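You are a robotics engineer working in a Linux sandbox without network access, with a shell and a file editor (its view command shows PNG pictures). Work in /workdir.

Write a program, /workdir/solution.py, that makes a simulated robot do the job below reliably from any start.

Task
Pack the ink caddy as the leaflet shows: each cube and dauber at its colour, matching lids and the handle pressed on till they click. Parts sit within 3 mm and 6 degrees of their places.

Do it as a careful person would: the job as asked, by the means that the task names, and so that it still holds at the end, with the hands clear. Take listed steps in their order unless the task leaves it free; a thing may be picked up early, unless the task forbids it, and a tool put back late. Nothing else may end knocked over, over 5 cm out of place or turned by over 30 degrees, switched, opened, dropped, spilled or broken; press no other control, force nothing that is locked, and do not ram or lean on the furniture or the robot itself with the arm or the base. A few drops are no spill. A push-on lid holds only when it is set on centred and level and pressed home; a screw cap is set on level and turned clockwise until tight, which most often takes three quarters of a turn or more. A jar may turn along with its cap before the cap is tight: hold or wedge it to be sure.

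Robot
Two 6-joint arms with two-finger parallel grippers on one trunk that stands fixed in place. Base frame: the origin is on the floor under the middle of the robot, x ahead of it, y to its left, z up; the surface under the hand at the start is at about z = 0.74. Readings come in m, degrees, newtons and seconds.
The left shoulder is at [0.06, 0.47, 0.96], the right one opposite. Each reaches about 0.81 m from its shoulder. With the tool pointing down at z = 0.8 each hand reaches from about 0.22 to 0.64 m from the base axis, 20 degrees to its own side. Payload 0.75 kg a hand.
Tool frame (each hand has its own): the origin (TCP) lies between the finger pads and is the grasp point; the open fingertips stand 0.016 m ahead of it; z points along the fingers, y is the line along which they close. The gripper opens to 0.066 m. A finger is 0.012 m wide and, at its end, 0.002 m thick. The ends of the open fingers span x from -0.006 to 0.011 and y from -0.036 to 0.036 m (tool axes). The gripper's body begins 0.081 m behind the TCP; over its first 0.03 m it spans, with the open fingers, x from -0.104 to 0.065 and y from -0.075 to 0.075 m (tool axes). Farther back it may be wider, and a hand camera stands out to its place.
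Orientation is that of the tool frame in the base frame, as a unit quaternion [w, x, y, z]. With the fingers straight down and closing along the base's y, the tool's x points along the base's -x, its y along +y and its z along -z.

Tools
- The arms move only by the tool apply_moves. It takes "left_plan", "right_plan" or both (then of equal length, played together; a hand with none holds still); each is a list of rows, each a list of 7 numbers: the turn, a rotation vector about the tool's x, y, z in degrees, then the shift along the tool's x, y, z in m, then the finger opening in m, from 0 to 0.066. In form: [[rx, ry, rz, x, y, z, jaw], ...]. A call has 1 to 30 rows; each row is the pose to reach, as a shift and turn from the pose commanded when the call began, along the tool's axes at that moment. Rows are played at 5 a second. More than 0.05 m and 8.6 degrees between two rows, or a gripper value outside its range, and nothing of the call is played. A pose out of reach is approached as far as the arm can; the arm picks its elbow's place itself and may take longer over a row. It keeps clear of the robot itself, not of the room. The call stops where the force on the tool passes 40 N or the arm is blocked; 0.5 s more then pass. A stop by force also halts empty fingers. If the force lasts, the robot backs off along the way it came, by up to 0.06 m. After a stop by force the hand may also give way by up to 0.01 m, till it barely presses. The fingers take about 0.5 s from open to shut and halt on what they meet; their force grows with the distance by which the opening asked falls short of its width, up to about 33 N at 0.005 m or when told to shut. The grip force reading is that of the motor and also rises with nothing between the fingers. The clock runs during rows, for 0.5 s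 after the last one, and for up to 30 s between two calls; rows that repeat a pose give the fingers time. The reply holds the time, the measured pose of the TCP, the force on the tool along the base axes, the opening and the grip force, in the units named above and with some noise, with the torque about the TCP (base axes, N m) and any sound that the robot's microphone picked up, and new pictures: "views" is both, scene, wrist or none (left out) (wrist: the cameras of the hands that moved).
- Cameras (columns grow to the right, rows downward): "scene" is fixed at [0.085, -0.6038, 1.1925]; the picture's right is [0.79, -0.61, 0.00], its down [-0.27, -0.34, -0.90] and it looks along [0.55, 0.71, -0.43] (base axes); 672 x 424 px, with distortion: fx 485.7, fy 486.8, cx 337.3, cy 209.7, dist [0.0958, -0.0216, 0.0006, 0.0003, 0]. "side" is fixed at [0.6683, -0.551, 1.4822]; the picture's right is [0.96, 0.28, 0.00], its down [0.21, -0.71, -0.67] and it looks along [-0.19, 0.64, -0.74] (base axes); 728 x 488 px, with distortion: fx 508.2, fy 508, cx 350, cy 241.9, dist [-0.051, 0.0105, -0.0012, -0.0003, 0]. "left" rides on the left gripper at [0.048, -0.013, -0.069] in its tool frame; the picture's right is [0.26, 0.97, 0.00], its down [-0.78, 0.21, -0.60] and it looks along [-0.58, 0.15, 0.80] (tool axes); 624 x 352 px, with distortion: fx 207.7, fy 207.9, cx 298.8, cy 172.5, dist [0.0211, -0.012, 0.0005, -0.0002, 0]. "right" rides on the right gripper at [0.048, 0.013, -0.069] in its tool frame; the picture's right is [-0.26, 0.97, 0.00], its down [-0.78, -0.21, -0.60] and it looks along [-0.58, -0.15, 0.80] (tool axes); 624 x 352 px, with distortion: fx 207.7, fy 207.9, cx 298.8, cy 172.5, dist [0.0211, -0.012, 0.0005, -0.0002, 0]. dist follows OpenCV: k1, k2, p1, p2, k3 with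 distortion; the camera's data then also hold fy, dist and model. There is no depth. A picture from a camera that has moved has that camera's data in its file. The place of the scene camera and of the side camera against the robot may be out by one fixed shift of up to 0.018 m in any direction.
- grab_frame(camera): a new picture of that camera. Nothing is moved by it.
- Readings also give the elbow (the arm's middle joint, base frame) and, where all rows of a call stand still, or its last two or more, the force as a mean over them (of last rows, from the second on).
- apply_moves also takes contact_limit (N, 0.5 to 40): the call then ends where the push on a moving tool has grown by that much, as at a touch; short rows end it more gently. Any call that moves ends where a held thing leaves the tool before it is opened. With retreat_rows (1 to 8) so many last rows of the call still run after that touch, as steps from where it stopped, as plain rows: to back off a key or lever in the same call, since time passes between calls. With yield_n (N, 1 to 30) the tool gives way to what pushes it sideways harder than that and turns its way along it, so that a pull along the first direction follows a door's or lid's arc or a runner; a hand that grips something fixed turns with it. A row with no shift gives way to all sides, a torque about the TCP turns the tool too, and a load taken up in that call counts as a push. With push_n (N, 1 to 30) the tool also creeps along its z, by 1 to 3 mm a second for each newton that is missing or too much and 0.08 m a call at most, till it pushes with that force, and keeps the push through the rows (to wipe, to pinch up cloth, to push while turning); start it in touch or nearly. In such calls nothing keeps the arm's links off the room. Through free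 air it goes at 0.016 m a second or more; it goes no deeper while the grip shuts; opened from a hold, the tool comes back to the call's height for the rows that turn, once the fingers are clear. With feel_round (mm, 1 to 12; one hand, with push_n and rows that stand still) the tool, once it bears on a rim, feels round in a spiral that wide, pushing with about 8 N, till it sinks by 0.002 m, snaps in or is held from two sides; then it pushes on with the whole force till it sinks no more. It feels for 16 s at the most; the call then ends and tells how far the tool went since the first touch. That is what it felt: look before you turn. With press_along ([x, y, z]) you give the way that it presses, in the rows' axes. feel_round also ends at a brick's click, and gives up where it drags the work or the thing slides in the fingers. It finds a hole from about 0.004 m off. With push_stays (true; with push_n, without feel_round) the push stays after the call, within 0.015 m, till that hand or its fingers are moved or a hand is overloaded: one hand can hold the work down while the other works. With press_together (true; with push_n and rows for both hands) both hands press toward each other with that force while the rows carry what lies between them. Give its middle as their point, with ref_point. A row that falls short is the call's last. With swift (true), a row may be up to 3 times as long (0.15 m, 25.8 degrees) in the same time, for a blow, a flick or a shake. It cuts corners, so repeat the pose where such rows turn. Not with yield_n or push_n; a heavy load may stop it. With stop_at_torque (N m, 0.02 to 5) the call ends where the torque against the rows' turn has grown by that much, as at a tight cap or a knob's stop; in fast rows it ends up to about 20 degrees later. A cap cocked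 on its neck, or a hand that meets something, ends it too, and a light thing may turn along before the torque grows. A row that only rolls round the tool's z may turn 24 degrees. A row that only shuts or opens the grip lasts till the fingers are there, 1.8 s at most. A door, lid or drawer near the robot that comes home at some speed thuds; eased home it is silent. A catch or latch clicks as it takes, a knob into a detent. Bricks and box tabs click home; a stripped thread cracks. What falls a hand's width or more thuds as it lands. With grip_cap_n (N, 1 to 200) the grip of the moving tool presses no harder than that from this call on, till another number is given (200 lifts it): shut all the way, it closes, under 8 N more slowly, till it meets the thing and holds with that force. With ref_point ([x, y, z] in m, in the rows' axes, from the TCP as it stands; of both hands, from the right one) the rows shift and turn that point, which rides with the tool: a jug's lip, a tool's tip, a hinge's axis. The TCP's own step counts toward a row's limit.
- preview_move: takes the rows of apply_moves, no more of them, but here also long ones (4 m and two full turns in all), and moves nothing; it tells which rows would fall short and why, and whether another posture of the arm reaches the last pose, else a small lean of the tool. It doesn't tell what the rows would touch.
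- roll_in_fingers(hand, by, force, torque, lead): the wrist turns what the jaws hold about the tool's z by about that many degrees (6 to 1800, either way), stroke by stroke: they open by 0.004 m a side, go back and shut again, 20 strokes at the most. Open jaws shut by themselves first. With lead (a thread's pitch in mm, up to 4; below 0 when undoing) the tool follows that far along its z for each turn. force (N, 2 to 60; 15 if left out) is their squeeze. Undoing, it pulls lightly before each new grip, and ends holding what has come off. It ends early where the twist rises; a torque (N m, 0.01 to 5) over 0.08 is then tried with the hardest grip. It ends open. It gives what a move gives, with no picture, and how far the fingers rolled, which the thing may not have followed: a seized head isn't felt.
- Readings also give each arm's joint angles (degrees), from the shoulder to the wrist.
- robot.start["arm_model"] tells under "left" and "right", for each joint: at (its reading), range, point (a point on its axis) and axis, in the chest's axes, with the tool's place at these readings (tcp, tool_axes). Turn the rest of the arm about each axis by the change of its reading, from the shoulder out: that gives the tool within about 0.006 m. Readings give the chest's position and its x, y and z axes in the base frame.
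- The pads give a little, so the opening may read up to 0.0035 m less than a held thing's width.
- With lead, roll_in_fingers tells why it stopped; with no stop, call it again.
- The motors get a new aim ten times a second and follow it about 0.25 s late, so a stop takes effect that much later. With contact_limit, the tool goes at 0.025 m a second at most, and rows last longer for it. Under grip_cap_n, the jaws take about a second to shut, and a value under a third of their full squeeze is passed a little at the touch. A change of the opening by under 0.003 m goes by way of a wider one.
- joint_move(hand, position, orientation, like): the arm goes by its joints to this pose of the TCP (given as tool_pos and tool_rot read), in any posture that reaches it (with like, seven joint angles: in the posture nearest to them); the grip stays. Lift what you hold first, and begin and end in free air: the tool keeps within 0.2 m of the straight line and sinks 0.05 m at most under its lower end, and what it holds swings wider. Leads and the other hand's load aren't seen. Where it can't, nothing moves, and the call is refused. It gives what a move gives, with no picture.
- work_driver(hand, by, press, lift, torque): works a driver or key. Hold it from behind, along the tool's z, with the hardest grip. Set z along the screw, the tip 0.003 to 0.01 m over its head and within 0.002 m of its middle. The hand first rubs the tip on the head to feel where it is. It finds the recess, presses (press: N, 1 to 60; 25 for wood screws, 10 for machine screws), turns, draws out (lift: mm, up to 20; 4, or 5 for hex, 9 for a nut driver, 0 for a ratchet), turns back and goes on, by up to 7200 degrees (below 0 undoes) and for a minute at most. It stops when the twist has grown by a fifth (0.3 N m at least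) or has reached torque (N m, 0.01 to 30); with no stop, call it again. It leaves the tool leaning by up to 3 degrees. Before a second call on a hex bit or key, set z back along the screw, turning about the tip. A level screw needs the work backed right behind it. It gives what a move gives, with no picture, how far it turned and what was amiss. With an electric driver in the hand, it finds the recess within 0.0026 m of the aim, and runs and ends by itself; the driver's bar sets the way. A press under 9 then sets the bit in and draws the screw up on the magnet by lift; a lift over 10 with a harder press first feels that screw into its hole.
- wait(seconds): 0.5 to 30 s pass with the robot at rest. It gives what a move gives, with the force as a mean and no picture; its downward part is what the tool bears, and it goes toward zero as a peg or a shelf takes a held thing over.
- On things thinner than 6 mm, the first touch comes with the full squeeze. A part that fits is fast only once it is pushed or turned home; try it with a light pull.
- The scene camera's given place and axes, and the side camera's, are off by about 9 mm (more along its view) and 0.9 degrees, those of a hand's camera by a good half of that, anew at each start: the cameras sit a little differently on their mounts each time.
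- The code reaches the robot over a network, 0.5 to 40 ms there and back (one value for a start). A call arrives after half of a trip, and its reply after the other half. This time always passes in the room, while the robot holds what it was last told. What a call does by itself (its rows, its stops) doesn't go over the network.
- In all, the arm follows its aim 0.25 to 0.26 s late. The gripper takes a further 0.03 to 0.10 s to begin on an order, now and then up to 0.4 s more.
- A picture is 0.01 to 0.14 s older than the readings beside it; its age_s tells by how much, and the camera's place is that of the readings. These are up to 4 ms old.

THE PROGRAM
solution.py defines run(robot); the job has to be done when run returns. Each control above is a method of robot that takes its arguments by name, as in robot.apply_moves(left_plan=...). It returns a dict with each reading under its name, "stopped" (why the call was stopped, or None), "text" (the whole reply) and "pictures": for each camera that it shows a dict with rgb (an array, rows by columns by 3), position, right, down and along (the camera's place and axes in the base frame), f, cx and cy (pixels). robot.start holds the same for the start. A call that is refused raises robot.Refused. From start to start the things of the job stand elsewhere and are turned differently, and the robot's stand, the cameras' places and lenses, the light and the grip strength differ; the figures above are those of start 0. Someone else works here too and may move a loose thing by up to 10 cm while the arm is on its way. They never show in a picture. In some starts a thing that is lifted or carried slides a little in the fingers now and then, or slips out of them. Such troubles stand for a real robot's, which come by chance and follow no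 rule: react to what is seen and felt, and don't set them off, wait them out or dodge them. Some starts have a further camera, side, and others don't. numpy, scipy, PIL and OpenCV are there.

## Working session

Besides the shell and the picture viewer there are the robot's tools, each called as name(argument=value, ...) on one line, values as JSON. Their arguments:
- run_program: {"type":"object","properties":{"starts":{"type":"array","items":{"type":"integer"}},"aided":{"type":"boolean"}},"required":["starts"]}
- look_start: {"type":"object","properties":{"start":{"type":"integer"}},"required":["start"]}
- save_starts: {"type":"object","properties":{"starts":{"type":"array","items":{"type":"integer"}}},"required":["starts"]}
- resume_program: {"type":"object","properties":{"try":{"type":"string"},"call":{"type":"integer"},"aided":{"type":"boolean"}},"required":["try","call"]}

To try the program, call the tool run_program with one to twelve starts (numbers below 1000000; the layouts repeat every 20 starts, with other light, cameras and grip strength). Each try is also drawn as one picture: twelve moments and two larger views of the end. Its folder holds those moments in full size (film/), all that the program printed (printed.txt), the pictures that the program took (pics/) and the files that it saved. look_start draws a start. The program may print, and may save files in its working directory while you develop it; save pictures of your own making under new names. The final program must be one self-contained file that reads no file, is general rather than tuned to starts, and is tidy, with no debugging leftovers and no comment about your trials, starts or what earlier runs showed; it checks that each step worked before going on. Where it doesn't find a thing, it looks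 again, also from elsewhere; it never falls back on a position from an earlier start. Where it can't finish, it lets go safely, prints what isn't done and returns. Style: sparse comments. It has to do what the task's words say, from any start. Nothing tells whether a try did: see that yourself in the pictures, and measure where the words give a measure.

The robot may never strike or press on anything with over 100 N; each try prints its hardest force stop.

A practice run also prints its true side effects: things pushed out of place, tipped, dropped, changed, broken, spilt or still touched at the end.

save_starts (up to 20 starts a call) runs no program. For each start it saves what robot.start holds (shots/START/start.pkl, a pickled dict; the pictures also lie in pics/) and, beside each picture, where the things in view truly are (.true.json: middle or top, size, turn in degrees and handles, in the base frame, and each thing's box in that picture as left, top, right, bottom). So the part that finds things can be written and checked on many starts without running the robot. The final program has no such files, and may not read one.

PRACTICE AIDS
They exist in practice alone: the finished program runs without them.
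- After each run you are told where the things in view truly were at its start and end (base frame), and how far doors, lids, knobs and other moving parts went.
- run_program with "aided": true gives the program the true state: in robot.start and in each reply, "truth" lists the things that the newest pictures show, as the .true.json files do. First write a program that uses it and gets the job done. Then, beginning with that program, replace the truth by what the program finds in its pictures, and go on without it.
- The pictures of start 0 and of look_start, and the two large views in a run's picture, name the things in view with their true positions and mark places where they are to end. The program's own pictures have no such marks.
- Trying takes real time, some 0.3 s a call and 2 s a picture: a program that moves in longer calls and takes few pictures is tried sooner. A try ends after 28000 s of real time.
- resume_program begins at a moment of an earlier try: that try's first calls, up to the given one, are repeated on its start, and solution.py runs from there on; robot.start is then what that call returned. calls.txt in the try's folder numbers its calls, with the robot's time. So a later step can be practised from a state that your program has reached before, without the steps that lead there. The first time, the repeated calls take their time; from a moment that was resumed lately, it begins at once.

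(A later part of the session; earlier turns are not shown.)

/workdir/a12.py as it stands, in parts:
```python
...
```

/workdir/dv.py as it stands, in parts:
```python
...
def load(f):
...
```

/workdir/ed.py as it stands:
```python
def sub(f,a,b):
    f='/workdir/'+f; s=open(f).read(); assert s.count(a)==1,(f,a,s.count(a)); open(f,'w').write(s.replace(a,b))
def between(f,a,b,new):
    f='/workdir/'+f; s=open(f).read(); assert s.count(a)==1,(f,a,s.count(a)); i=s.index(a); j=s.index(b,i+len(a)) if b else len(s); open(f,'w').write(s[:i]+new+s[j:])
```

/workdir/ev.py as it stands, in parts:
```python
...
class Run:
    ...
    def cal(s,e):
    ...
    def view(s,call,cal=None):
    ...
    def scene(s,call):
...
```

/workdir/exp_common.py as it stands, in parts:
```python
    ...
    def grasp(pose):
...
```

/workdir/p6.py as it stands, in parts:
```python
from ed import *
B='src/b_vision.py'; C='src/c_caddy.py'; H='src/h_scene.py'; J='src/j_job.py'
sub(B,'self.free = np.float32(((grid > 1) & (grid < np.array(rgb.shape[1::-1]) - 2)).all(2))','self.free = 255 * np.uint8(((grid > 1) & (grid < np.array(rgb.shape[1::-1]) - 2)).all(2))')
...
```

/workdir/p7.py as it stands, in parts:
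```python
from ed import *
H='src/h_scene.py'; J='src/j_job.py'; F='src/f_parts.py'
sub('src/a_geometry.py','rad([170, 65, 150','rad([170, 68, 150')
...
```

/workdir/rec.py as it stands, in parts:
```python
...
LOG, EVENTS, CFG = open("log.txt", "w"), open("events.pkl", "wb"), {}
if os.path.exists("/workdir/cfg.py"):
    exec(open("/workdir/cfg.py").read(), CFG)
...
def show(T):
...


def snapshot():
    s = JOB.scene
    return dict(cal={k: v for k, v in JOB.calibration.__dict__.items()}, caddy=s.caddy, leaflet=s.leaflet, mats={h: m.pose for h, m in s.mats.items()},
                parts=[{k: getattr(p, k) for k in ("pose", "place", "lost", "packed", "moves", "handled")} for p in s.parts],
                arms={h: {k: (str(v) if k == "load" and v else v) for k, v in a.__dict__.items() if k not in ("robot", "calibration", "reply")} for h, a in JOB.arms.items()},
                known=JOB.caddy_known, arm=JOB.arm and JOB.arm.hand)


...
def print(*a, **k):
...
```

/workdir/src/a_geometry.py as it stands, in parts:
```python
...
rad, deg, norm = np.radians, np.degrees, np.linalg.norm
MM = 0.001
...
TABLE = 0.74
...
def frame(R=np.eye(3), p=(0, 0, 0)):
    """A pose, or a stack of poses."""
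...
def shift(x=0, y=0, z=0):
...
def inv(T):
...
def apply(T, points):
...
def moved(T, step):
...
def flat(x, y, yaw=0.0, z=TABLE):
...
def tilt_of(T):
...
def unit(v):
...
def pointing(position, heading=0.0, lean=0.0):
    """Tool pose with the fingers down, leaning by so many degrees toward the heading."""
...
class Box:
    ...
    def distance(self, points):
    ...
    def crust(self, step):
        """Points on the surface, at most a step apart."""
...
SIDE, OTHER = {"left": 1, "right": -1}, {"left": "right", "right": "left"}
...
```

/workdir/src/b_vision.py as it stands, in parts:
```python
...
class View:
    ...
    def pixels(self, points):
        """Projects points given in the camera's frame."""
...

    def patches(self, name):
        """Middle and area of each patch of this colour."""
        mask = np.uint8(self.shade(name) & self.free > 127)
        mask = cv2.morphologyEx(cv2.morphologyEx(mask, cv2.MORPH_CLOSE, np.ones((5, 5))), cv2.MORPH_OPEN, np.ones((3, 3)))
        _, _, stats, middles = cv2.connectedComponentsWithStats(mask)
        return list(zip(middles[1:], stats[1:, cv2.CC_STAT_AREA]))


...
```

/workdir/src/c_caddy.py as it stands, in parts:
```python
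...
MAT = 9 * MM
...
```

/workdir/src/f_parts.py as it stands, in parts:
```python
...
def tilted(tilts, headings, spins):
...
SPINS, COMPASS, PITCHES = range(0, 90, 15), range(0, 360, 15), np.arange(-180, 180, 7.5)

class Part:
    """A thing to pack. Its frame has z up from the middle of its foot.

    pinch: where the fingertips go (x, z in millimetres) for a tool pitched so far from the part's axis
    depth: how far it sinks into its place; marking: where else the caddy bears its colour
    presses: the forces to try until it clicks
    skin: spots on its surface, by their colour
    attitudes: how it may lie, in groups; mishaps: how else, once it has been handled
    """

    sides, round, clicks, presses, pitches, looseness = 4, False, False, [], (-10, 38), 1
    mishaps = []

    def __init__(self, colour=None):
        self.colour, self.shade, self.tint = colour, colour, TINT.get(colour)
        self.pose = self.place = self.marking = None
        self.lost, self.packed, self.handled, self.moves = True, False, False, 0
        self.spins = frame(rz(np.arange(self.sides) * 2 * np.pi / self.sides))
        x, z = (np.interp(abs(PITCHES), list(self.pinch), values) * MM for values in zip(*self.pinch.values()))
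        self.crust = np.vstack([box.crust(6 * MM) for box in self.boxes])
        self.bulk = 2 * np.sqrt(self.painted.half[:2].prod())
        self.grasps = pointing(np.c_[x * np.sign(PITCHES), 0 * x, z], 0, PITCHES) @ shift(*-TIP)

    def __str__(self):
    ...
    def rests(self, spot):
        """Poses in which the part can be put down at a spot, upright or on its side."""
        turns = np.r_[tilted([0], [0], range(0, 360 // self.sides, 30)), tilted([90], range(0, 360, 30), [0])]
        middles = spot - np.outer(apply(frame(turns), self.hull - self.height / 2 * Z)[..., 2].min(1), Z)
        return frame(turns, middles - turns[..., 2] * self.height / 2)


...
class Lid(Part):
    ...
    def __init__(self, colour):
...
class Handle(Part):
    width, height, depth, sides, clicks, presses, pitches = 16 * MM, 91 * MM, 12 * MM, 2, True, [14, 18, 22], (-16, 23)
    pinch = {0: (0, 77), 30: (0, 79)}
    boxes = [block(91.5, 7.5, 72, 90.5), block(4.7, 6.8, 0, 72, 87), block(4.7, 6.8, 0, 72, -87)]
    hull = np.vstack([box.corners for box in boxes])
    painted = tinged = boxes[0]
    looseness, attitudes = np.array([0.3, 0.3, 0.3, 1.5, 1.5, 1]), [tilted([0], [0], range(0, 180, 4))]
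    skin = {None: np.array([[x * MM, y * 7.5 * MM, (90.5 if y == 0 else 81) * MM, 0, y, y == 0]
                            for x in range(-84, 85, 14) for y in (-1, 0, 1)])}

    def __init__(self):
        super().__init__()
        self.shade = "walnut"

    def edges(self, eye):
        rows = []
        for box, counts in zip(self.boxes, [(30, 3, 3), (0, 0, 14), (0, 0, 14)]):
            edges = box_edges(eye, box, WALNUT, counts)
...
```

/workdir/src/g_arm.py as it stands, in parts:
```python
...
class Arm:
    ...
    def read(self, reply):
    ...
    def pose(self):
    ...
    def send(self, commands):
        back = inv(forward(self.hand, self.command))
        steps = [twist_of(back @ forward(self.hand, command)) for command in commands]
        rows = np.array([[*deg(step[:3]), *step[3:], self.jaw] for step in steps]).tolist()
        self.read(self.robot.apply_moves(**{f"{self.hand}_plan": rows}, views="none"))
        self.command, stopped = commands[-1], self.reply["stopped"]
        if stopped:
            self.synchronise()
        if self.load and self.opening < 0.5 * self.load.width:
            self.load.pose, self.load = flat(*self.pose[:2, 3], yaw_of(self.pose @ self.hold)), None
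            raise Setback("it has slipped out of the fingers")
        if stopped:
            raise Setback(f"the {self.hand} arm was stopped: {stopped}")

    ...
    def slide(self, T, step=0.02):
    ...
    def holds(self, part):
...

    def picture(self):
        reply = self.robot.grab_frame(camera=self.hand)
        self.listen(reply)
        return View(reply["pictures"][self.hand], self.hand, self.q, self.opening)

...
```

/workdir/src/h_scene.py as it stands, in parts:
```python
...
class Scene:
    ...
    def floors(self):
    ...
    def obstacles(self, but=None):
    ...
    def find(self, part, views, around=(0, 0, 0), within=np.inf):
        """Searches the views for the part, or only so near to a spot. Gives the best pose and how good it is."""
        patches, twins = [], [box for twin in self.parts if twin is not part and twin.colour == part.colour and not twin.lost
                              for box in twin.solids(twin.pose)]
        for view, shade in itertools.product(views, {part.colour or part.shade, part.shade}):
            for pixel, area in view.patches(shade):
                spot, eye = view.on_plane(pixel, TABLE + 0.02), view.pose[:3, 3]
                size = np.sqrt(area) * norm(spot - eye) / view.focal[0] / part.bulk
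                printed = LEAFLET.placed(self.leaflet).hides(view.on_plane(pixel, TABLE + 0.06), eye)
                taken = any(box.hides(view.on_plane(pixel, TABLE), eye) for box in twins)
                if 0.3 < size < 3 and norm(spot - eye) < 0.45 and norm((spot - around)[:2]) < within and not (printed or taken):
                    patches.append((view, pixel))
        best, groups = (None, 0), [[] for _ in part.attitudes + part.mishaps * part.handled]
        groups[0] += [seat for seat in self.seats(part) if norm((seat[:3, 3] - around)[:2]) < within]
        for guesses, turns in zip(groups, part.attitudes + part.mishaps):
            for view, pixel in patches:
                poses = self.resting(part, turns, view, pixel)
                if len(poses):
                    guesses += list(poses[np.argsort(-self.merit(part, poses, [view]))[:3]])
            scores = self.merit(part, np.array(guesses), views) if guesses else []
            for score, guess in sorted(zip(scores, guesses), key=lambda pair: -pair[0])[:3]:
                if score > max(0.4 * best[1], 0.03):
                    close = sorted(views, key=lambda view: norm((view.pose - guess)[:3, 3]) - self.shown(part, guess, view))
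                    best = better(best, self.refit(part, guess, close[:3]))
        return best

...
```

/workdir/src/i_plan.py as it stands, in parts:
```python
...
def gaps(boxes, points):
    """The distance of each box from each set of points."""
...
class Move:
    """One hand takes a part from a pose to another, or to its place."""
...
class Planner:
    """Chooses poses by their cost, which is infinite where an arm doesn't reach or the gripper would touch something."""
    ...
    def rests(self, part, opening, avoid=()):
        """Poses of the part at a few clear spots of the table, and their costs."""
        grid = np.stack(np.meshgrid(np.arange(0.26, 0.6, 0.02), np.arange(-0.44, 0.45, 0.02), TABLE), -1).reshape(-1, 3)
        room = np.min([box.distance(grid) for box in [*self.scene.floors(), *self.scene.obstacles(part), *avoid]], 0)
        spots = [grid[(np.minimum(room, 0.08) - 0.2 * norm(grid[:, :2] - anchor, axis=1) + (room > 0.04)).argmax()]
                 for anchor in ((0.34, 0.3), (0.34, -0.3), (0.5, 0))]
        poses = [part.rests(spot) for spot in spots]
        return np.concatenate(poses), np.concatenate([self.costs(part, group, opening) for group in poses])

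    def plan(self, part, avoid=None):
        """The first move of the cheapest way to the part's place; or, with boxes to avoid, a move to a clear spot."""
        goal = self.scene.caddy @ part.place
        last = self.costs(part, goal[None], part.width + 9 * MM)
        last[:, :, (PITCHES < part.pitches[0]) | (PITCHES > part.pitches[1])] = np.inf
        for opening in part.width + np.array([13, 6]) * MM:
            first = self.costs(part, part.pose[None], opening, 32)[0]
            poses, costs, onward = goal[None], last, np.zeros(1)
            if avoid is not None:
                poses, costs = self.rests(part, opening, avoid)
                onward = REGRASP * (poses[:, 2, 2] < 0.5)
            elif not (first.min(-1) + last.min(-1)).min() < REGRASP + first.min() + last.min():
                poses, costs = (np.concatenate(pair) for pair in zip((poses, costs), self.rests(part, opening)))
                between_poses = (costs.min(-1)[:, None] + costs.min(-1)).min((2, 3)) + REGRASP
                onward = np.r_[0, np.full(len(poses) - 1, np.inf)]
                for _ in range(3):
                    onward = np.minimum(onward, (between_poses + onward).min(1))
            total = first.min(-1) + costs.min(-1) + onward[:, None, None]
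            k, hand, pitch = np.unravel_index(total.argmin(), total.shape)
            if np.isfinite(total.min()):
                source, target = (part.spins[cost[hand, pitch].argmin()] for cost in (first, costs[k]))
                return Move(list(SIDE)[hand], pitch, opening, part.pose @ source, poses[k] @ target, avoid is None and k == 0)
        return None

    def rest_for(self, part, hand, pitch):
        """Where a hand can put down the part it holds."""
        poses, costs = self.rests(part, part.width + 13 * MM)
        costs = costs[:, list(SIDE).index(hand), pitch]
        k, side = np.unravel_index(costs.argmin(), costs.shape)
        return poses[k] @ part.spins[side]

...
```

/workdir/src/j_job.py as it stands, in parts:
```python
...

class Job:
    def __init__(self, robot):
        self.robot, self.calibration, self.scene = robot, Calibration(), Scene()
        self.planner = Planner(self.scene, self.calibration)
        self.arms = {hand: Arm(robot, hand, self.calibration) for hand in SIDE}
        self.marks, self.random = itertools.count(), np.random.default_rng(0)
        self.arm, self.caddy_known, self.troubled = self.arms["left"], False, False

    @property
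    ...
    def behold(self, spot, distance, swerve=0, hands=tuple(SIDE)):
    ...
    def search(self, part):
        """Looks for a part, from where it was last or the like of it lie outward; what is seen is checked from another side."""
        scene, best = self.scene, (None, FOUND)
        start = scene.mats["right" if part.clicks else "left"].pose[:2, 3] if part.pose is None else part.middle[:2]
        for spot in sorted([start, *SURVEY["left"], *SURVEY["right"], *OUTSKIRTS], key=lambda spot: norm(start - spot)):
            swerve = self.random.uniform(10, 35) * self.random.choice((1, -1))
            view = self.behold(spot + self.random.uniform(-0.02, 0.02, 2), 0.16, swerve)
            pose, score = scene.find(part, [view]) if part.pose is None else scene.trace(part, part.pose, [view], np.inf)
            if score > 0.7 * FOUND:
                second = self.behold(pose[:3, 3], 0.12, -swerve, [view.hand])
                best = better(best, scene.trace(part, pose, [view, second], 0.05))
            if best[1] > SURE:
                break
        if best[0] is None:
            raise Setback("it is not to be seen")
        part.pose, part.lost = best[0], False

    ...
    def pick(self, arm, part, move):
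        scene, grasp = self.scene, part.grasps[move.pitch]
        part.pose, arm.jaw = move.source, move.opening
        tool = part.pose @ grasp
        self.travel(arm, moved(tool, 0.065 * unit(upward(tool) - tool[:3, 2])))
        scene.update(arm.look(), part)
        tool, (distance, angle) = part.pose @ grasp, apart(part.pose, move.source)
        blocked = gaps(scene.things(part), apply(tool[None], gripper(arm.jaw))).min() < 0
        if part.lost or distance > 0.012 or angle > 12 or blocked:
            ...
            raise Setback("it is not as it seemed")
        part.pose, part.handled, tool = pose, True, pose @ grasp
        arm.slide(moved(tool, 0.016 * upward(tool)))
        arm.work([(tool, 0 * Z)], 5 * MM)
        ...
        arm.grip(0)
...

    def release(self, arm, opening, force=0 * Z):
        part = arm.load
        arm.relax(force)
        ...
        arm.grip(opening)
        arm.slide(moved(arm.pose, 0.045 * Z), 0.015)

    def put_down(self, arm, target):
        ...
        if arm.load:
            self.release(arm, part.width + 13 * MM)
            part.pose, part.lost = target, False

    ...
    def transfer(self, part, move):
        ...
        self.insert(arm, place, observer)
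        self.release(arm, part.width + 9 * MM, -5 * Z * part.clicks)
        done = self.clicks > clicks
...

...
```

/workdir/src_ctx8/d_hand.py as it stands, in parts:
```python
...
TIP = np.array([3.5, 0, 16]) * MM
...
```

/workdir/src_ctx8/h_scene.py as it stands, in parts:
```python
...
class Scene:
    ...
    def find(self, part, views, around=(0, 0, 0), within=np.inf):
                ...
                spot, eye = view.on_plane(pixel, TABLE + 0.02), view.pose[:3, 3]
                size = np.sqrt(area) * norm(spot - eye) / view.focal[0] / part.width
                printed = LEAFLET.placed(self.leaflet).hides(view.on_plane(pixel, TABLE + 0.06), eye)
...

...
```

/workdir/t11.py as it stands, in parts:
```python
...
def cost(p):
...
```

```bash
cd /workdir && python - <<'EOF'
from ed import *
sub('src/h_scene.py','/ view.focal[0] / part.bulk','/ view.focal[0] / part.width')
sub('src/h_scene.py','view.patches(shade):','view.patches(shade, part.tile):')
sub('src/b_vision.py','''    def patches(self, name):
        """Middle and area of each patch of this colour."""
''','''    def patches(self, name, tile):
        """Middle and area of each patch of this colour, cut into tiles of so many pixels."""
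''')
sub('src/b_vision.py','''        _, _, stats, middles =''','''        mask[::tile] = mask[:, ::tile] = 0
        _, _, stats, middles =''')
F='src/f_parts.py'
sub(F,'''        self.bulk = 2 * np.sqrt(self.painted.half[:2].prod())
''','')
sub(F,'''    sides, round, clicks, presses, pitches, looseness = 4, False, False, [], (-10, 38), 1
    mishaps = []
''','''    sides, round, clicks, presses, pitches, looseness, tile = 4, False, False, [], (-10, 38), 1, 1000
''')
between(F,'    looseness, attitudes = np.array([0.3','    def __init__(self):','''    looseness, tile = np.array([0.3, 0.3, 0.3, 1.2, 1.2, 1]), 15
    skin = {None: np.array([[x * MM, y * 7.5 * MM, (90.5 if y == 0 else 81) * MM, 0, y, y == 0] for x in range(-84, 85, 14) for y in (-1, 0, 1)]
                           + [[x * MM, y * 6.8 * MM, z * MM, 0, y, 0] for x in (-87, 87) for y in (-1, 1) for z in (25, 40, 55)])}
    attitudes, mishaps = [tilted([0], [0], range(0, 180, 4)), tilted([90], range(0, 360, 4), [90])], []

''')
EOF
OMP_NUM_THREADS=1 python a12.py 026_start20 026_start22 026_start24 026_start26 026_start29 026_start34
```

```text
026_start20 10:sh1.0/0.40 s0.36(0.46) d148 a26 | 13:sh0.7/0.37 s0.23(0.46) d97 a56 | 17:sh1.0/0.24 s0.65(0.65) d2 a0 | 19:sh0.7/0.26 s0.59(0.59) d1 a1 | 21:sh0.3/0.33 s0.26(0.41) d368 a90 | 23:sh0.5/0.30 s0.22(0.59) d201 a90 | 25:sh0.3/0.40 s0.24(0.45) d112 a85 | 27:sh0.6/0.43 s0.27(0.56) d438 a90 | 34:sh0.0/0.49 s0.21(0.00) d113 a90 | 40:sh0.0/0.73 s0.20(0.00) d594 a90
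026_start22 10:sh1.0/0.39 s0.28(0.49) d147 a29 | 17:sh0.9/0.25 s0.62(0.62) d2 a1 | 19:sh0.5/0.27 s0.11(0.48) d391 a73 | 23:sh0.4/0.31 s0.43(0.48) d14 a10
026_start24 10:sh1.0/0.44 s0.26(0.56) d187 a32 | 13:sh0.7/0.39 s0.24(0.43) d108 a60 | 17:sh0.8/0.26 s0.66(0.66) d1 a1 | 21:sh0.5/0.32 s0.56(0.52) d6 a2 | 32:sh0.0/0.55 s0.20(0.00) d561 a3 | 40:sh0.0/0.77 s0.23(0.00) d647 a8
026_start26 10:sh1.0/0.43 s0.27(0.50) d371 a72 | 15:sh0.0/0.27 s0.22(0.00) d388 a21 | 17:sh0.8/0.25 s0.64(0.63) d3 a1 | 19:sh0.5/0.23 s0.20(0.50) d19 a0 | 21:sh0.7/0.30 s0.57(0.54) d4 a0
026_start29 10:sh1.0/0.38 s0.29(0.49) d151 a29 | 17:sh1.0/0.24 s0.62(0.58) d2 a0 | 19:sh0.6/0.26 s0.38(0.40) d2 a1 | 23:sh0.6/0.29 s0.55(0.52) d4 a0 | 25:sh0.3/0.40 s0.21(0.45) d116 a87 | 40:sh0.0/0.73 s0.21(0.00) d595 a1
026_start34 10:sh1.0/0.41 s0.26(0.52) d175 a30 | 17:sh1.0/0.24 s0.62(0.62) d2 a0 | 19:sh0.8/0.27 s0.61(0.61) d1 a0 | 23:sh0.5/0.31 s0.23(0.56) d180 a90 | 27:sh0.7/0.43 s0.27(0.60) d432 a90 | 32:sh0.0/0.51 s0.32(0.00) d523 a0
```

```bash
cd /workdir && grep -n "pitch\b\|\.grasps\|centred\|holds(" src/[f-j]*.py rec.py | cut -c1-190
```

```text
src/f_parts.py:109:        self.grasps = pointing(np.c_[x * np.sign(PITCHES), 0 * x, z], 0, PITCHES) @ shift(*-TIP)
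src/g_arm.py:53:        self.load = self.hold = self.pitch = None
src/g_arm.py:168:    def holds(self, part):
src/i_plan.py:27:    def __init__(self, hand, pitch, opening, source, target, packs):
src/i_plan.py:28:        self.hand, self.pitch, self.opening = hand, pitch, opening
src/i_plan.py:51:        """The cost of each grasp, by the part's pose, the hand, the pitch and the side that is taken."""
src/i_plan.py:52:        tools = poses[:, None, None] @ part.spins @ part.grasps[:, None]
src/i_plan.py:91:            k, hand, pitch = np.unravel_index(total.argmin(), total.shape)
src/i_plan.py:93:                source, target = (part.spins[cost[hand, pitch].argmin()] for cost in (first, costs[k]))
src/i_plan.py:94:                return Move(list(SIDE)[hand], pitch, opening, part.pose @ source, poses[k] @ target, avoid is None and k == 0)
src/i_plan.py:97:    def rest_for(self, part, hand, pitch):
src/i_plan.py:100:        costs = costs[:, list(SIDE).index(hand), pitch]
src/j_job.py:10:def centred(hold):
src/j_job.py:197:        scene, grasp = self.scene, part.grasps[move.pitch]
src/j_job.py:220:        hold = centred(inv(arm.pose) @ part.pose)
src/j_job.py:222:        if not arm.holds(part):
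src/j_job.py:226:        arm.load, arm.hold, arm.pitch = part, hold, move.pitch
src/j_job.py:258:        planned = caddy @ place @ part.grasps[arm.pitch]
src/j_job.py:405:                self.put_down(self.use(hand), self.planner.rest_for(arm.load, hand, arm.pitch))
rec.py:124:    g = part.grasps[move.pitch]
rec.py:125:    log("  move", part, move.hand, "pitch", PITCHES[move.pitch], f"open {move.opening * 1e3:.0f} from", part.middle * 1e3, f"tilt {tilt_of(part.pose):.0f} lean {lean(move.source @
```

```bash
cd /workdir && python - <<'EOF'
from ed import *
F='src/f_parts.py'; P='src/i_plan.py'; J='src/j_job.py'; G='src/g_arm.py'
sub(F,'''class Part:
''','''class Grasp:
    """The fingertips at x, z (millimetres) of a piece of a part, with the tool pitched from that piece's axis."""

    def __init__(self, pitch, x, z, width, piece=np.eye(4), least_tilt=0):
        self.pitch, self.width, self.piece, self.least_tilt = pitch, width, piece, least_tilt
        self.tool = piece @ pointing((x * np.sign(pitch) * MM, 0, z * MM), 0, pitch) @ shift(*-TIP)

    def centred(self, hold):
        """The pads centre the piece and turn it square to them."""
        held = hold @ self.piece
        z = unit(held[:3, 2] * [1, 0, 1])
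        return frame(np.c_[np.cross(Y, z), Y, z], held[:3, 3] * [1, 0, 1]) @ inv(self.piece)


class Part:
''')
sub(F,'''        x, z = (np.interp(abs(PITCHES), list(self.pinch), values) * MM for values in zip(*self.pinch.values()))
        self.crust = np.vstack([box.crust(6 * MM) for box in self.boxes])
        self.grasps = pointing(np.c_[x * np.sign(PITCHES), 0 * x, z], 0, PITCHES) @ shift(*-TIP)
''','''        self.crust = np.vstack([box.crust(6 * MM) for box in self.boxes])
        x, z = (np.interp(abs(PITCHES), list(self.pinch), values) for values in zip(*self.pinch.values()))
        self.grasps = [Grasp(*spot, self.width) for spot in zip(PITCHES, x, z)]
''')
sub(F,'''    pinch: where the fingertips go (x, z in millimetres) for a tool pitched so far from the part's axis
''','''    pinch: where the fingertips go, by the tool's pitch; pitches: those with which it can be set in
''')
sub(F,'''        self.shade = "walnut"
''','''        self.shade = "walnut"
        # lying flat, it is taken by a leg and stood up
        leg = flat(87 * MM, 0, np.pi / 2, 0)
        self.grasps += [Grasp(pitch, 1.5, 36, 10.4 * MM, leg, 45) for pitch in (-60, -52, -45, 45, 52, 60)]
''')
sub(P,'''    def __init__(self, hand, pitch, opening, source, target, packs):
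        self.hand, self.pitch, self.opening = hand, pitch, opening''','''    def __init__(self, hand, grasp, opening, source, target, packs):
        self.hand, self.grasp, self.opening = hand, grasp, opening''')
sub(P,'''        """The cost of each grasp, by the part's pose, the hand, the pitch and the side that is taken."""
        tools = poses[:, None, None] @ part.spins @ part.grasps[:, None]''','''        """The cost of holding the part, by its pose, the hand, the grasp and the side that is taken."""
        tools = poses[:, None, None] @ part.spins @ np.array([[grasp.tool] for grasp in part.grasps])''')
sub(P,'''        last[:, :, (PITCHES < part.pitches[0]) | (PITCHES > part.pitches[1])] = np.inf
''','''        last[:, :, [not part.pitches[0] <= grasp.pitch <= part.pitches[1] for grasp in part.grasps]] = np.inf
''')
sub(P,'''            poses, costs, onward = goal[None], last, np.zeros(1)
''','''            first[:, [tilt_of(part.pose) < grasp.least_tilt for grasp in part.grasps]] = np.inf
            poses, costs, onward = goal[None], last, np.zeros(1)
''')
between(P,'            k, hand, pitch = np.unravel_index','        k, side = np','''            k, hand, way = np.unravel_index(total.argmin(), total.shape)
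            if np.isfinite(total.min()):
                source, target = (part.spins[cost[hand, way].argmin()] for cost in (first, costs[k]))
                return Move(list(SIDE)[hand], part.grasps[way], opening, part.pose @ source, poses[k] @ target, avoid is None and k == 0)
        return None

    def rest_for(self, part, hand, grasp):
        """Where a hand can put down the part it holds."""
        poses, costs = self.rests(part, part.width + 13 * MM)
        costs = costs[:, list(SIDE).index(hand), part.grasps.index(grasp)]
''')
between(P,'        room = np.min([box.distance(grid)','    def plan(','''        boxes = [*self.scene.floors(), *self.scene.obstacles(part), *avoid]
        room = np.min([box.distance(grid) for box in boxes], 0)
        spots = [grid[(np.minimum(room, 0.08) - 0.2 * norm(grid[:, :2] - anchor, axis=1) + (room > 0.04)).argmax()]
                 for anchor in ((0.34, 0.3), (0.34, -0.3), (0.5, 0))]
        groups = [part.rests(spot) for spot in spots]
        poses, costs = np.concatenate(groups), np.concatenate([self.costs(part, group, opening) for group in groups])
        costs[gaps(boxes, apply(poses, part.crust)).min(0) < 6 * MM] = np.inf
        return poses, costs

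''')
between(J,'def centred(hold):','class Job:','')
sub(J,'scene, grasp = self.scene, part.grasps[move.pitch]','scene, grasp = self.scene, move.grasp')
s=open('/workdir/'+J).read()
s=s.replace('tool = part.pose @ grasp\n','tool = part.pose @ grasp.tool\n').replace('= part.pose @ grasp, apart','= part.pose @ grasp.tool, apart').replace('pose, True, pose @ grasp\n','pose, True, pose @ grasp.tool\n')
open('/workdir/'+J,'w').write(s)
sub(J,'hold = centred(inv(arm.pose) @ part.pose)','hold = grasp.centred(inv(arm.pose) @ part.pose)')
sub(J,'if not arm.holds(part):','if not -3.6 * MM < arm.opening - grasp.width < 0:')
sub(J,'arm.load, arm.hold, arm.pitch = part, hold, move.pitch','arm.load, arm.hold, arm.grasp = part, hold, grasp')
sub(J,'caddy @ place @ part.grasps[arm.pitch]','caddy @ place @ arm.grasp.tool')
sub(J,'hand, arm.pitch))','hand, arm.grasp))')
sub(G,'self.load = self.hold = self.pitch = None','self.load = self.hold = self.grasp = None')
between(G,'    def holds(self, part):','    def picture','')
sub(G,'self.opening < 0.5 * self.load.width','self.opening < 0.5 * self.grasp.width')
sub(J,'''    def release(self, arm, opening, force=0 * Z):
''','''    def release(self, arm, opening, way, force=0 * Z):
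''')
sub(J,'arm.slide(moved(arm.pose, 0.045 * Z), 0.015)','arm.slide(moved(arm.pose, 0.045 * way), 0.015)')
sub(J,'self.release(arm, part.width + 13 * MM)','self.release(arm, part.width + 13 * MM, -arm.pose[:3, 2])')
sub(J,'self.release(arm, part.width + 9 * MM, -5','self.release(arm, part.width + 9 * MM, Z, -5')
sub(J,'self.behold(spot + self.random.uniform(-0.02, 0.02, 2), 0.16, swerve)','self.behold(spot + self.random.uniform(-0.02, 0.02, 2), 0.15 + part.height / 2, swerve)')
sub(J,'self.behold(pose[:3, 3], 0.12, -swerve, [view.hand])','self.behold(pose[:3, 3], 0.11 + part.height / 2, -swerve, [view.hand])')
sub('rec.py','g = part.grasps[move.pitch]','g = move.grasp.tool')
sub('rec.py','PITCHES[move.pitch]','move.grasp.pitch')
sub('rec.py','if k not in ("robot", "calibration", "reply")','if k not in ("robot", "calibration", "reply", "grasp")')
EOF
cat > a13.py <<'EOF'
from ev import *
r=Run('026_start34'); e=[e for e in r.events if e['kind']=='advance'][-1]; sc=r.scene(e['call']); pl=Planner(sc,r.cal(e)); p=sc.handle
lean = lambda T: deg(np.arctan2(-T[2, 0], -T[2, 2]))
def tell(m):
    if not m: return None
    return m.hand,m.grasp.pitch,m.grasp.least_tilt,round(lean(m.source@m.grasp.tool)),'PACK' if m.packs else show(m.target),round(lean(m.target@m.grasp.tool))
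t=time.time(); print(tell(pl.plan(p)),time.time()-t)
for spot in ((.4,-.2),(.52,0),(.55,-.25),(.3,-.25)):
  for h in range(0,360,45):
    z=TABLE+.0075+MAT*(spot==(.55,-.25))
    R=tilted([90],[h],[90])[0]; p.pose=frame(R,np.array([*spot,z])-R[:,2]*.045)
    t=time.time(); m=pl.plan(p); print(spot,h,tell(m),round(time.time()-t,1),end=' -> ')
    if m and not m.packs: p.pose=m.target; print(tell(pl.plan(p)))
    else: print()
EOF
OMP_NUM_THREADS=1 python a13.py
```

```text
('right', np.float64(15.0), 0, 15, 'PACK', 15) 0.10567688941955566
(0.4, -0.2) 0 ('right', 60, 45, -30, '[ 340. -300.  740.] [ 0.  0. 30.]', 60) 3.3 -> ('right', np.float64(7.5), 0, 7, 'PACK', 7)
(0.4, -0.2) 45 None 7.0 -> 
(0.4, -0.2) 90 ('right', -45, 45, 45, '[ 340. -300.  740.] [  -0.   -0. -120.]', -45) 3.1 -> ('right', np.float64(7.5), 0, 7, 'PACK', 7)
(0.4, -0.2) 135 ('right', -45, 45, 45, '[ 340. -300.  740.] [  -0.   -0. -120.]', -45) 3.2 -> ('right', np.float64(7.5), 0, 7, 'PACK', 7)
(0.4, -0.2) 180 ('right', 60, 45, -30, '[ 340. -300.  740.] [ 0.  0. 30.]', 60) 2.9 -> ('right', np.float64(7.5), 0, 7, 'PACK', 7)
(0.4, -0.2) 225 None 5.6 -> 
(0.4, -0.2) 270 ('right', 52, 45, -38, '[ 340. -300.  740.] [ 0.  0. 30.]', 52) 3.4 -> ('right', np.float64(7.5), 0, 7, 'PACK', 7)
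(0.4, -0.2) 315 ('right', 60, 45, -30, '[ 340. -300.  740.] [ 0.  0. 30.]', 60) 3.4 -> ('right', np.float64(7.5), 0, 7, 'PACK', 7)
(0.52, 0) 0 None 6.6 -> 
(0.52, 0) 45 ('left', -52, 45, 38, '[340. 300. 740.] [ 0.  0. 30.]', -52) 3.1 -> ('left', np.float64(7.5), 0, 7, 'PACK', 7)
(0.52, 0) 90 None 5.6 -> 
(0.52, 0) 135 ('left', 52, 45, -38, '[340. 300. 740.] [  0.   0. -30.]', 52) 2.9 -> ('left', np.float64(7.5), 0, 7, 'PACK', 7)
(0.52, 0) 180 ('left', 60, 45, -30, '[340. 300. 740.] [  0.   0. -30.]', 60) 2.8 -> ('left', np.float64(7.5), 0, 7, 'PACK', 7)
(0.52, 0) 225 ('right', -52, 45, 38, '[ 340. -300.  740.] [  -0.   -0. -120.]', -52) 3.4 -> ('right', np.float64(7.5), 0, 7, 'PACK', 7)
(0.52, 0) 270 None 6.0 -> 
(0.52, 0) 315 ('right', 60, 45, -30, '[ 340. -300.  740.] [ 0.  0. 30.]', 60) 3.1 -> ('right', np.float64(7.5), 0, 7, 'PACK', 7)
(0.55, -0.25) 0 None 5.6 -> 
(0.55, -0.25) 45 None 5.8 -> 
(0.55, -0.25) 90 ('right', -45, 45, 45, '[ 340. -300.  740.] [  -0.   -0. -120.]', -45) 3.7 -> ('right', np.float64(7.5), 0, 7, 'PACK', 7)
(0.55, -0.25) 135 ('right', -45, 45, 45, '[ 340. -300.  740.] [  -0.   -0. -120.]', -45) 3.5 -> ('right', np.float64(7.5), 0, 7, 'PACK', 7)
(0.55, -0.25) 180 ('right', 52, 45, -38, '[ 340. -300.  740.] [ 0.  0. 30.]', 52) 3.4 -> ('right', np.float64(7.5), 0, 7, 'PACK', 7)
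(0.55, -0.25) 225 ('right', 52, 45, -38, '[ 340. -300.  740.] [ 0.  0. 30.]', 52) 3.6 -> ('right', np.float64(7.5), 0, 7, 'PACK', 7)
(0.55, -0.25) 270 ('right', 52, 45, -38, '[ 340. -300.  740.] [ 0.  0. 30.]', 52) 3.5 -> ('right', np.float64(7.5), 0, 7, 'PACK', 7)
(0.55, -0.25) 315 ('right', 52, 45, -38, '[ 340. -300.  740.] [ 0.  0. 30.]', 52) 3.3 -> ('right', np.float64(7.5), 0, 7, 'PACK', 7)
(0.3, -0.25) 0 ('right', 60, 45, -30, '[ 340. -300.  740.] [ 0.  0. 30.]', 60) 2.9 -> ('right', np.float64(7.5), 0, 7, 'PACK', 7)
(0.3, -0.25) 45 ('right', 60, 45, -30, '[ 340. -300.  740.] [ 0.  0. 30.]', 60) 2.8 -> ('right', np.float64(7.5), 0, 7, 'PACK', 7)
(0.3, -0.25) 90 ('right', 52, 45, -38, '[ 340. -300.  740.] [ 0.  0. 30.]', 52) 2.8 -> ('right', np.float64(7.5), 0, 7, 'PACK', 7)
(0.3, -0.25) 135 ('right', 60, 45, -30, '[ 340. -300.  740.] [ 0.  0. 30.]', 60) 3.5 -> ('right', np.float64(7.5), 0, 7, 'PACK', 7)
(0.3, -0.25) 180 None 7.1 -> 
(0.3, -0.25) 225 None 7.4 -> 
(0.3, -0.25) 270 ('right', -45, 45, 45, '[ 340. -300.  740.] [  -0.   -0. -120.]', -45) 3.1 -> ('right', np.float64(7.5), 0, 7, 'PACK', 7)
(0.3, -0.25) 315 ('right', 52, 45, -38, '[ 340. -300.  740.] [ 0.  0. 30.]', 52) 2.9 -> ('right', np.float64(7.5), 0, 7, 'PACK', 7)
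```

```bash
cd /workdir && python - <<'EOF'
from ed import *
F='src/f_parts.py'
sub(F,'tilted([90], range(0, 360, 30), [0])]\n        middles','tilted([90], range(0, 360, 30), [90])]\n        middles')
sub(F,'''        self.grasps += [Grasp(pitch, 1.5, 36, 10.4 * MM, leg, 45) for pitch in (-60, -52, -45, 45, 52, 60)]''','''        self.grasps += [Grasp(way * pitch, (pitch - 20) / 20, 36, 10.4 * MM, leg, 45) for way in (1, -1) for pitch in (45, 52, 60, 75, 90, 105)]''')
EOF
OMP_NUM_THREADS=1 python a13.py | cut -c1-170
```

```text
('right', np.float64(15.0), 0, 15, 'PACK', 15) 0.11301922798156738
(0.4, -0.2) 0 ('right', 60, 45, -30, '[ 340. -300.  740.] [ 0.  0. 30.]', 60) 2.3 -> ('right', np.float64(7.5), 0, 7, 'PACK', 7)
(0.4, -0.2) 45 None 4.2 -> 
(0.4, -0.2) 90 ('right', -45, 45, 45, '[ 340. -300.  740.] [  -0.   -0. -120.]', -45) 2.1 -> ('right', np.float64(7.5), 0, 7, 'PACK', 7)
(0.4, -0.2) 135 ('right', -45, 45, 45, '[ 340. -300.  740.] [  -0.   -0. -120.]', -45) 2.1 -> ('right', np.float64(7.5), 0, 7, 'PACK', 7)
(0.4, -0.2) 180 ('right', 60, 45, -30, '[ 340. -300.  740.] [ 0.  0. 30.]', 60) 2.0 -> ('right', np.float64(7.5), 0, 7, 'PACK', 7)
(0.4, -0.2) 225 None 3.4 -> 
(0.4, -0.2) 270 ('right', 52, 45, -38, '[ 340. -300.  740.] [ 0.  0. 30.]', 52) 1.6 -> ('right', np.float64(7.5), 0, 7, 'PACK', 7)
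(0.4, -0.2) 315 ('right', 60, 45, -30, '[ 340. -300.  740.] [ 0.  0. 30.]', 60) 1.8 -> ('right', np.float64(7.5), 0, 7, 'PACK', 7)
(0.52, 0) 0 ('left', -90, 45, 0, '[379.4  322.75 747.5 ] [ 80.93 -46.72 -46.72]', 0) 2.1 -> ('left', -45, 45, 45, '[340. 300. 740.] [  0.   0. -30.]', -45)
(0.52, 0) 45 ('left', -52, 45, 38, '[340. 300. 740.] [ 0.  0. 30.]', -52) 2.1 -> ('left', np.float64(7.5), 0, 7, 'PACK', 7)
(0.52, 0) 90 None 4.0 -> 
(0.52, 0) 135 ('left', 52, 45, -38, '[340. 300. 740.] [  0.   0. -30.]', 52) 2.1 -> ('left', np.float64(7.5), 0, 7, 'PACK', 7)
(0.52, 0) 180 ('left', 60, 45, -30, '[340. 300. 740.] [  0.   0. -30.]', 60) 2.1 -> ('left', np.float64(7.5), 0, 7, 'PACK', 7)
(0.52, 0) 225 ('right', -52, 45, 38, '[ 340. -300.  740.] [  -0.   -0. -120.]', -52) 1.8 -> ('right', np.float64(7.5), 0, 7, 'PACK', 7)
(0.52, 0) 270 ('left', 105, 45, 15, '[294.5 300.  747.5] [-69.28  69.28 -69.28]', 15) 4.1 -> ('left', 60, 45, -30, '[340. 300. 740.] [  0.   0. -30.]', 60)
(0.52, 0) 315 ('right', 60, 45, -30, '[ 340. -300.  740.] [ 0.  0. 30.]', 60) 2.0 -> ('right', np.float64(7.5), 0, 7, 'PACK', 7)
(0.55, -0.25) 0 ('right', 90, 45, 0, '[ 300.6  -322.75  747.5 ] [-80.93  46.72 -46.72]', 0) 1.9 -> ('right', 60, 45, -30, '[ 340. -300.  740.] [ 0.  0. 30.]', 60)
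(0.55, -0.25) 45 ('right', -105, 45, -15, '[ 379.4  -322.75  747.5 ] [ 52.38 -90.73 -90.73]', -15) 2.1 -> ('right', 52, 45, -38, '[ 340. -300.  740.] [ 0.  0. 30.]', 52)
(0.55, -0.25) 90 ('right', -45, 45, 45, '[ 340. -300.  740.] [  -0.   -0. -120.]', -45) 2.1 -> ('right', np.float64(7.5), 0, 7, 'PACK', 7)
(0.55, -0.25) 135 ('right', -45, 45, 45, '[ 340. -300.  740.] [  -0.   -0. -120.]', -45) 2.2 -> ('right', np.float64(7.5), 0, 7, 'PACK', 7)
(0.55, -0.25) 180 ('right', 52, 45, -38, '[ 340. -300.  740.] [ 0.  0. 30.]', 52) 2.2 -> ('right', np.float64(7.5), 0, 7, 'PACK', 7)
(0.55, -0.25) 225 ('right', 52, 45, -38, '[ 340. -300.  740.] [ 0.  0. 30.]', 52) 2.2 -> ('right', np.float64(7.5), 0, 7, 'PACK', 7)
(0.55, -0.25) 270 ('right', 52, 45, -38, '[ 340. -300.  740.] [ 0.  0. 30.]', 52) 2.0 -> ('right', np.float64(7.5), 0, 7, 'PACK', 7)
(0.55, -0.25) 315 ('right', 52, 45, -38, '[ 340. -300.  740.] [ 0.  0. 30.]', 52) 2.1 -> ('right', np.float64(7.5), 0, 7, 'PACK', 7)
(0.3, -0.25) 0 ('right', 60, 45, -30, '[ 340. -300.  740.] [ 0.  0. 30.]', 60) 2.1 -> ('right', np.float64(7.5), 0, 7, 'PACK', 7)
(0.3, -0.25) 45 ('right', 60, 45, -30, '[ 340. -300.  740.] [ 0.  0. 30.]', 60) 2.1 -> ('right', np.float64(7.5), 0, 7, 'PACK', 7)
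(0.3, -0.25) 90 ('right', 52, 45, -38, '[ 340. -300.  740.] [ 0.  0. 30.]', 52) 2.0 -> ('right', np.float64(7.5), 0, 7, 'PACK', 7)
(0.3, -0.25) 135 ('right', 60, 45, -30, '[ 340. -300.  740.] [ 0.  0. 30.]', 60) 1.8 -> ('right', np.float64(7.5), 0, 7, 'PACK', 7)
(0.3, -0.25) 180 ('right', -90, 45, 0, '[ 385.5 -300.   747.5] [ 69.28 -69.28 -69.28]', 0) 1.9 -> ('right', 52, 45, -38, '[ 340. -300.  740.] [ 0.  0. 30.]', 52)
(0.3, -0.25) 225 ('right', -90, 45, 0, '[ 385.5 -300.   747.5] [ 69.28 -69.28 -69.28]', 0) 2.0 -> ('right', 52, 45, -38, '[ 340. -300.  740.] [ 0.  0. 30.]', 52)
(0.3, -0.25) 270 ('right', -45, 45, 45, '[ 340. -300.  740.] [  -0.   -0. -120.]', -45) 1.8 -> ('right', np.float64(7.5), 0, 7, 'PACK', 7)
(0.3, -0.25) 315 ('right', 52, 45, -38, '[ 340. -300.  740.] [ 0.  0. 30.]', 52) 2.2 -> ('right', np.float64(7.5), 0, 7, 'PACK', 7)
```

```bash
cd /workdir && ls && cat mk.sh && wc -l src/*.py
```

```text
C7.pkl
__pycache__
a1.py
a10.py
a11.py
a12.py
a13.py
a2.py
a3.py
a4.py
a5.py
a6.py
a7.py
a8.py
a9.py
bench
bench.py
c7.pkl
caddyfit.pkl
cal0.pkl
cal7.pkl
dev
dv.py
e1.py
e2.py
ed.py
ev.py
exp1.py
exp10.py
exp11.py
exp2.py
exp3.py
exp4.py
exp5.py
exp6.py
exp7.py
exp8.py
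exp9.py
exp_common.py
fitcaddy.py
handle.pkl
held2.pkl
lg.py
m7.pkl
mk.sh
mkbench.py
mont.py
p1.py
p2.py
p3.py
p4.py
p5.py
p6.py
p7.py
pics
rec.py
runs
shots
show_truth.py
solution.py
src
src_ctx4
src_ctx5
src_ctx7
src_ctx8
start0
state1.pkl
state2.pkl
sv.py
t1.py
t10.py
t11.py
t12.py
t13.py
t14.py
t15.py
t16.py
t17.py
t18.py
t19.py
t2.py
t20.py
t21.py
t22.py
t23.py
t24.py
t25.py
t26.py
t27.py
t28.py
t29.py
t3.py
t30.py
t4.py
t5.py
t6.py
t7.py
t8.py
t9.py
u1.py
u10.py
u11.py
u12.py
u13.py
u14.py
u15.py
u16.py
u17.py
u18.py
u19.py
u2.py
u3.py
u4.py
u5.py
u6.py
u7.py
u8.py
u9.py
v
w1.py
w2.py
w3.py
w4.py
w5.py
x1.py
x2.py
x3.py
y1.py
y10.py
y11.py
y12.py
y2.py
y3.py
y4.py
y5.py
y6.py
y7.py
y8.py
y9.py
z1.py
z2.py
z3.py
z4.py
z5.py
#!/bin/bash
# mk.sh: dev build (with logging);  mk.sh final: the plain program
cd /workdir
if [ "$1" = final ]; then cat src/[a-z]_*.py > solution.py; else cat src/[a-z]_*.py rec.py > solution.py; fi
python -m py_compile solution.py
  212 src/a_geometry.py
  195 src/b_vision.py
  146 src/c_caddy.py
   75 src/d_hand.py
   65 src/e_calibration.py
  292 src/f_parts.py
  179 src/g_arm.py
  238 src/h_scene.py
  159 src/i_plan.py
  454 src/j_job.py
 2015 total
```

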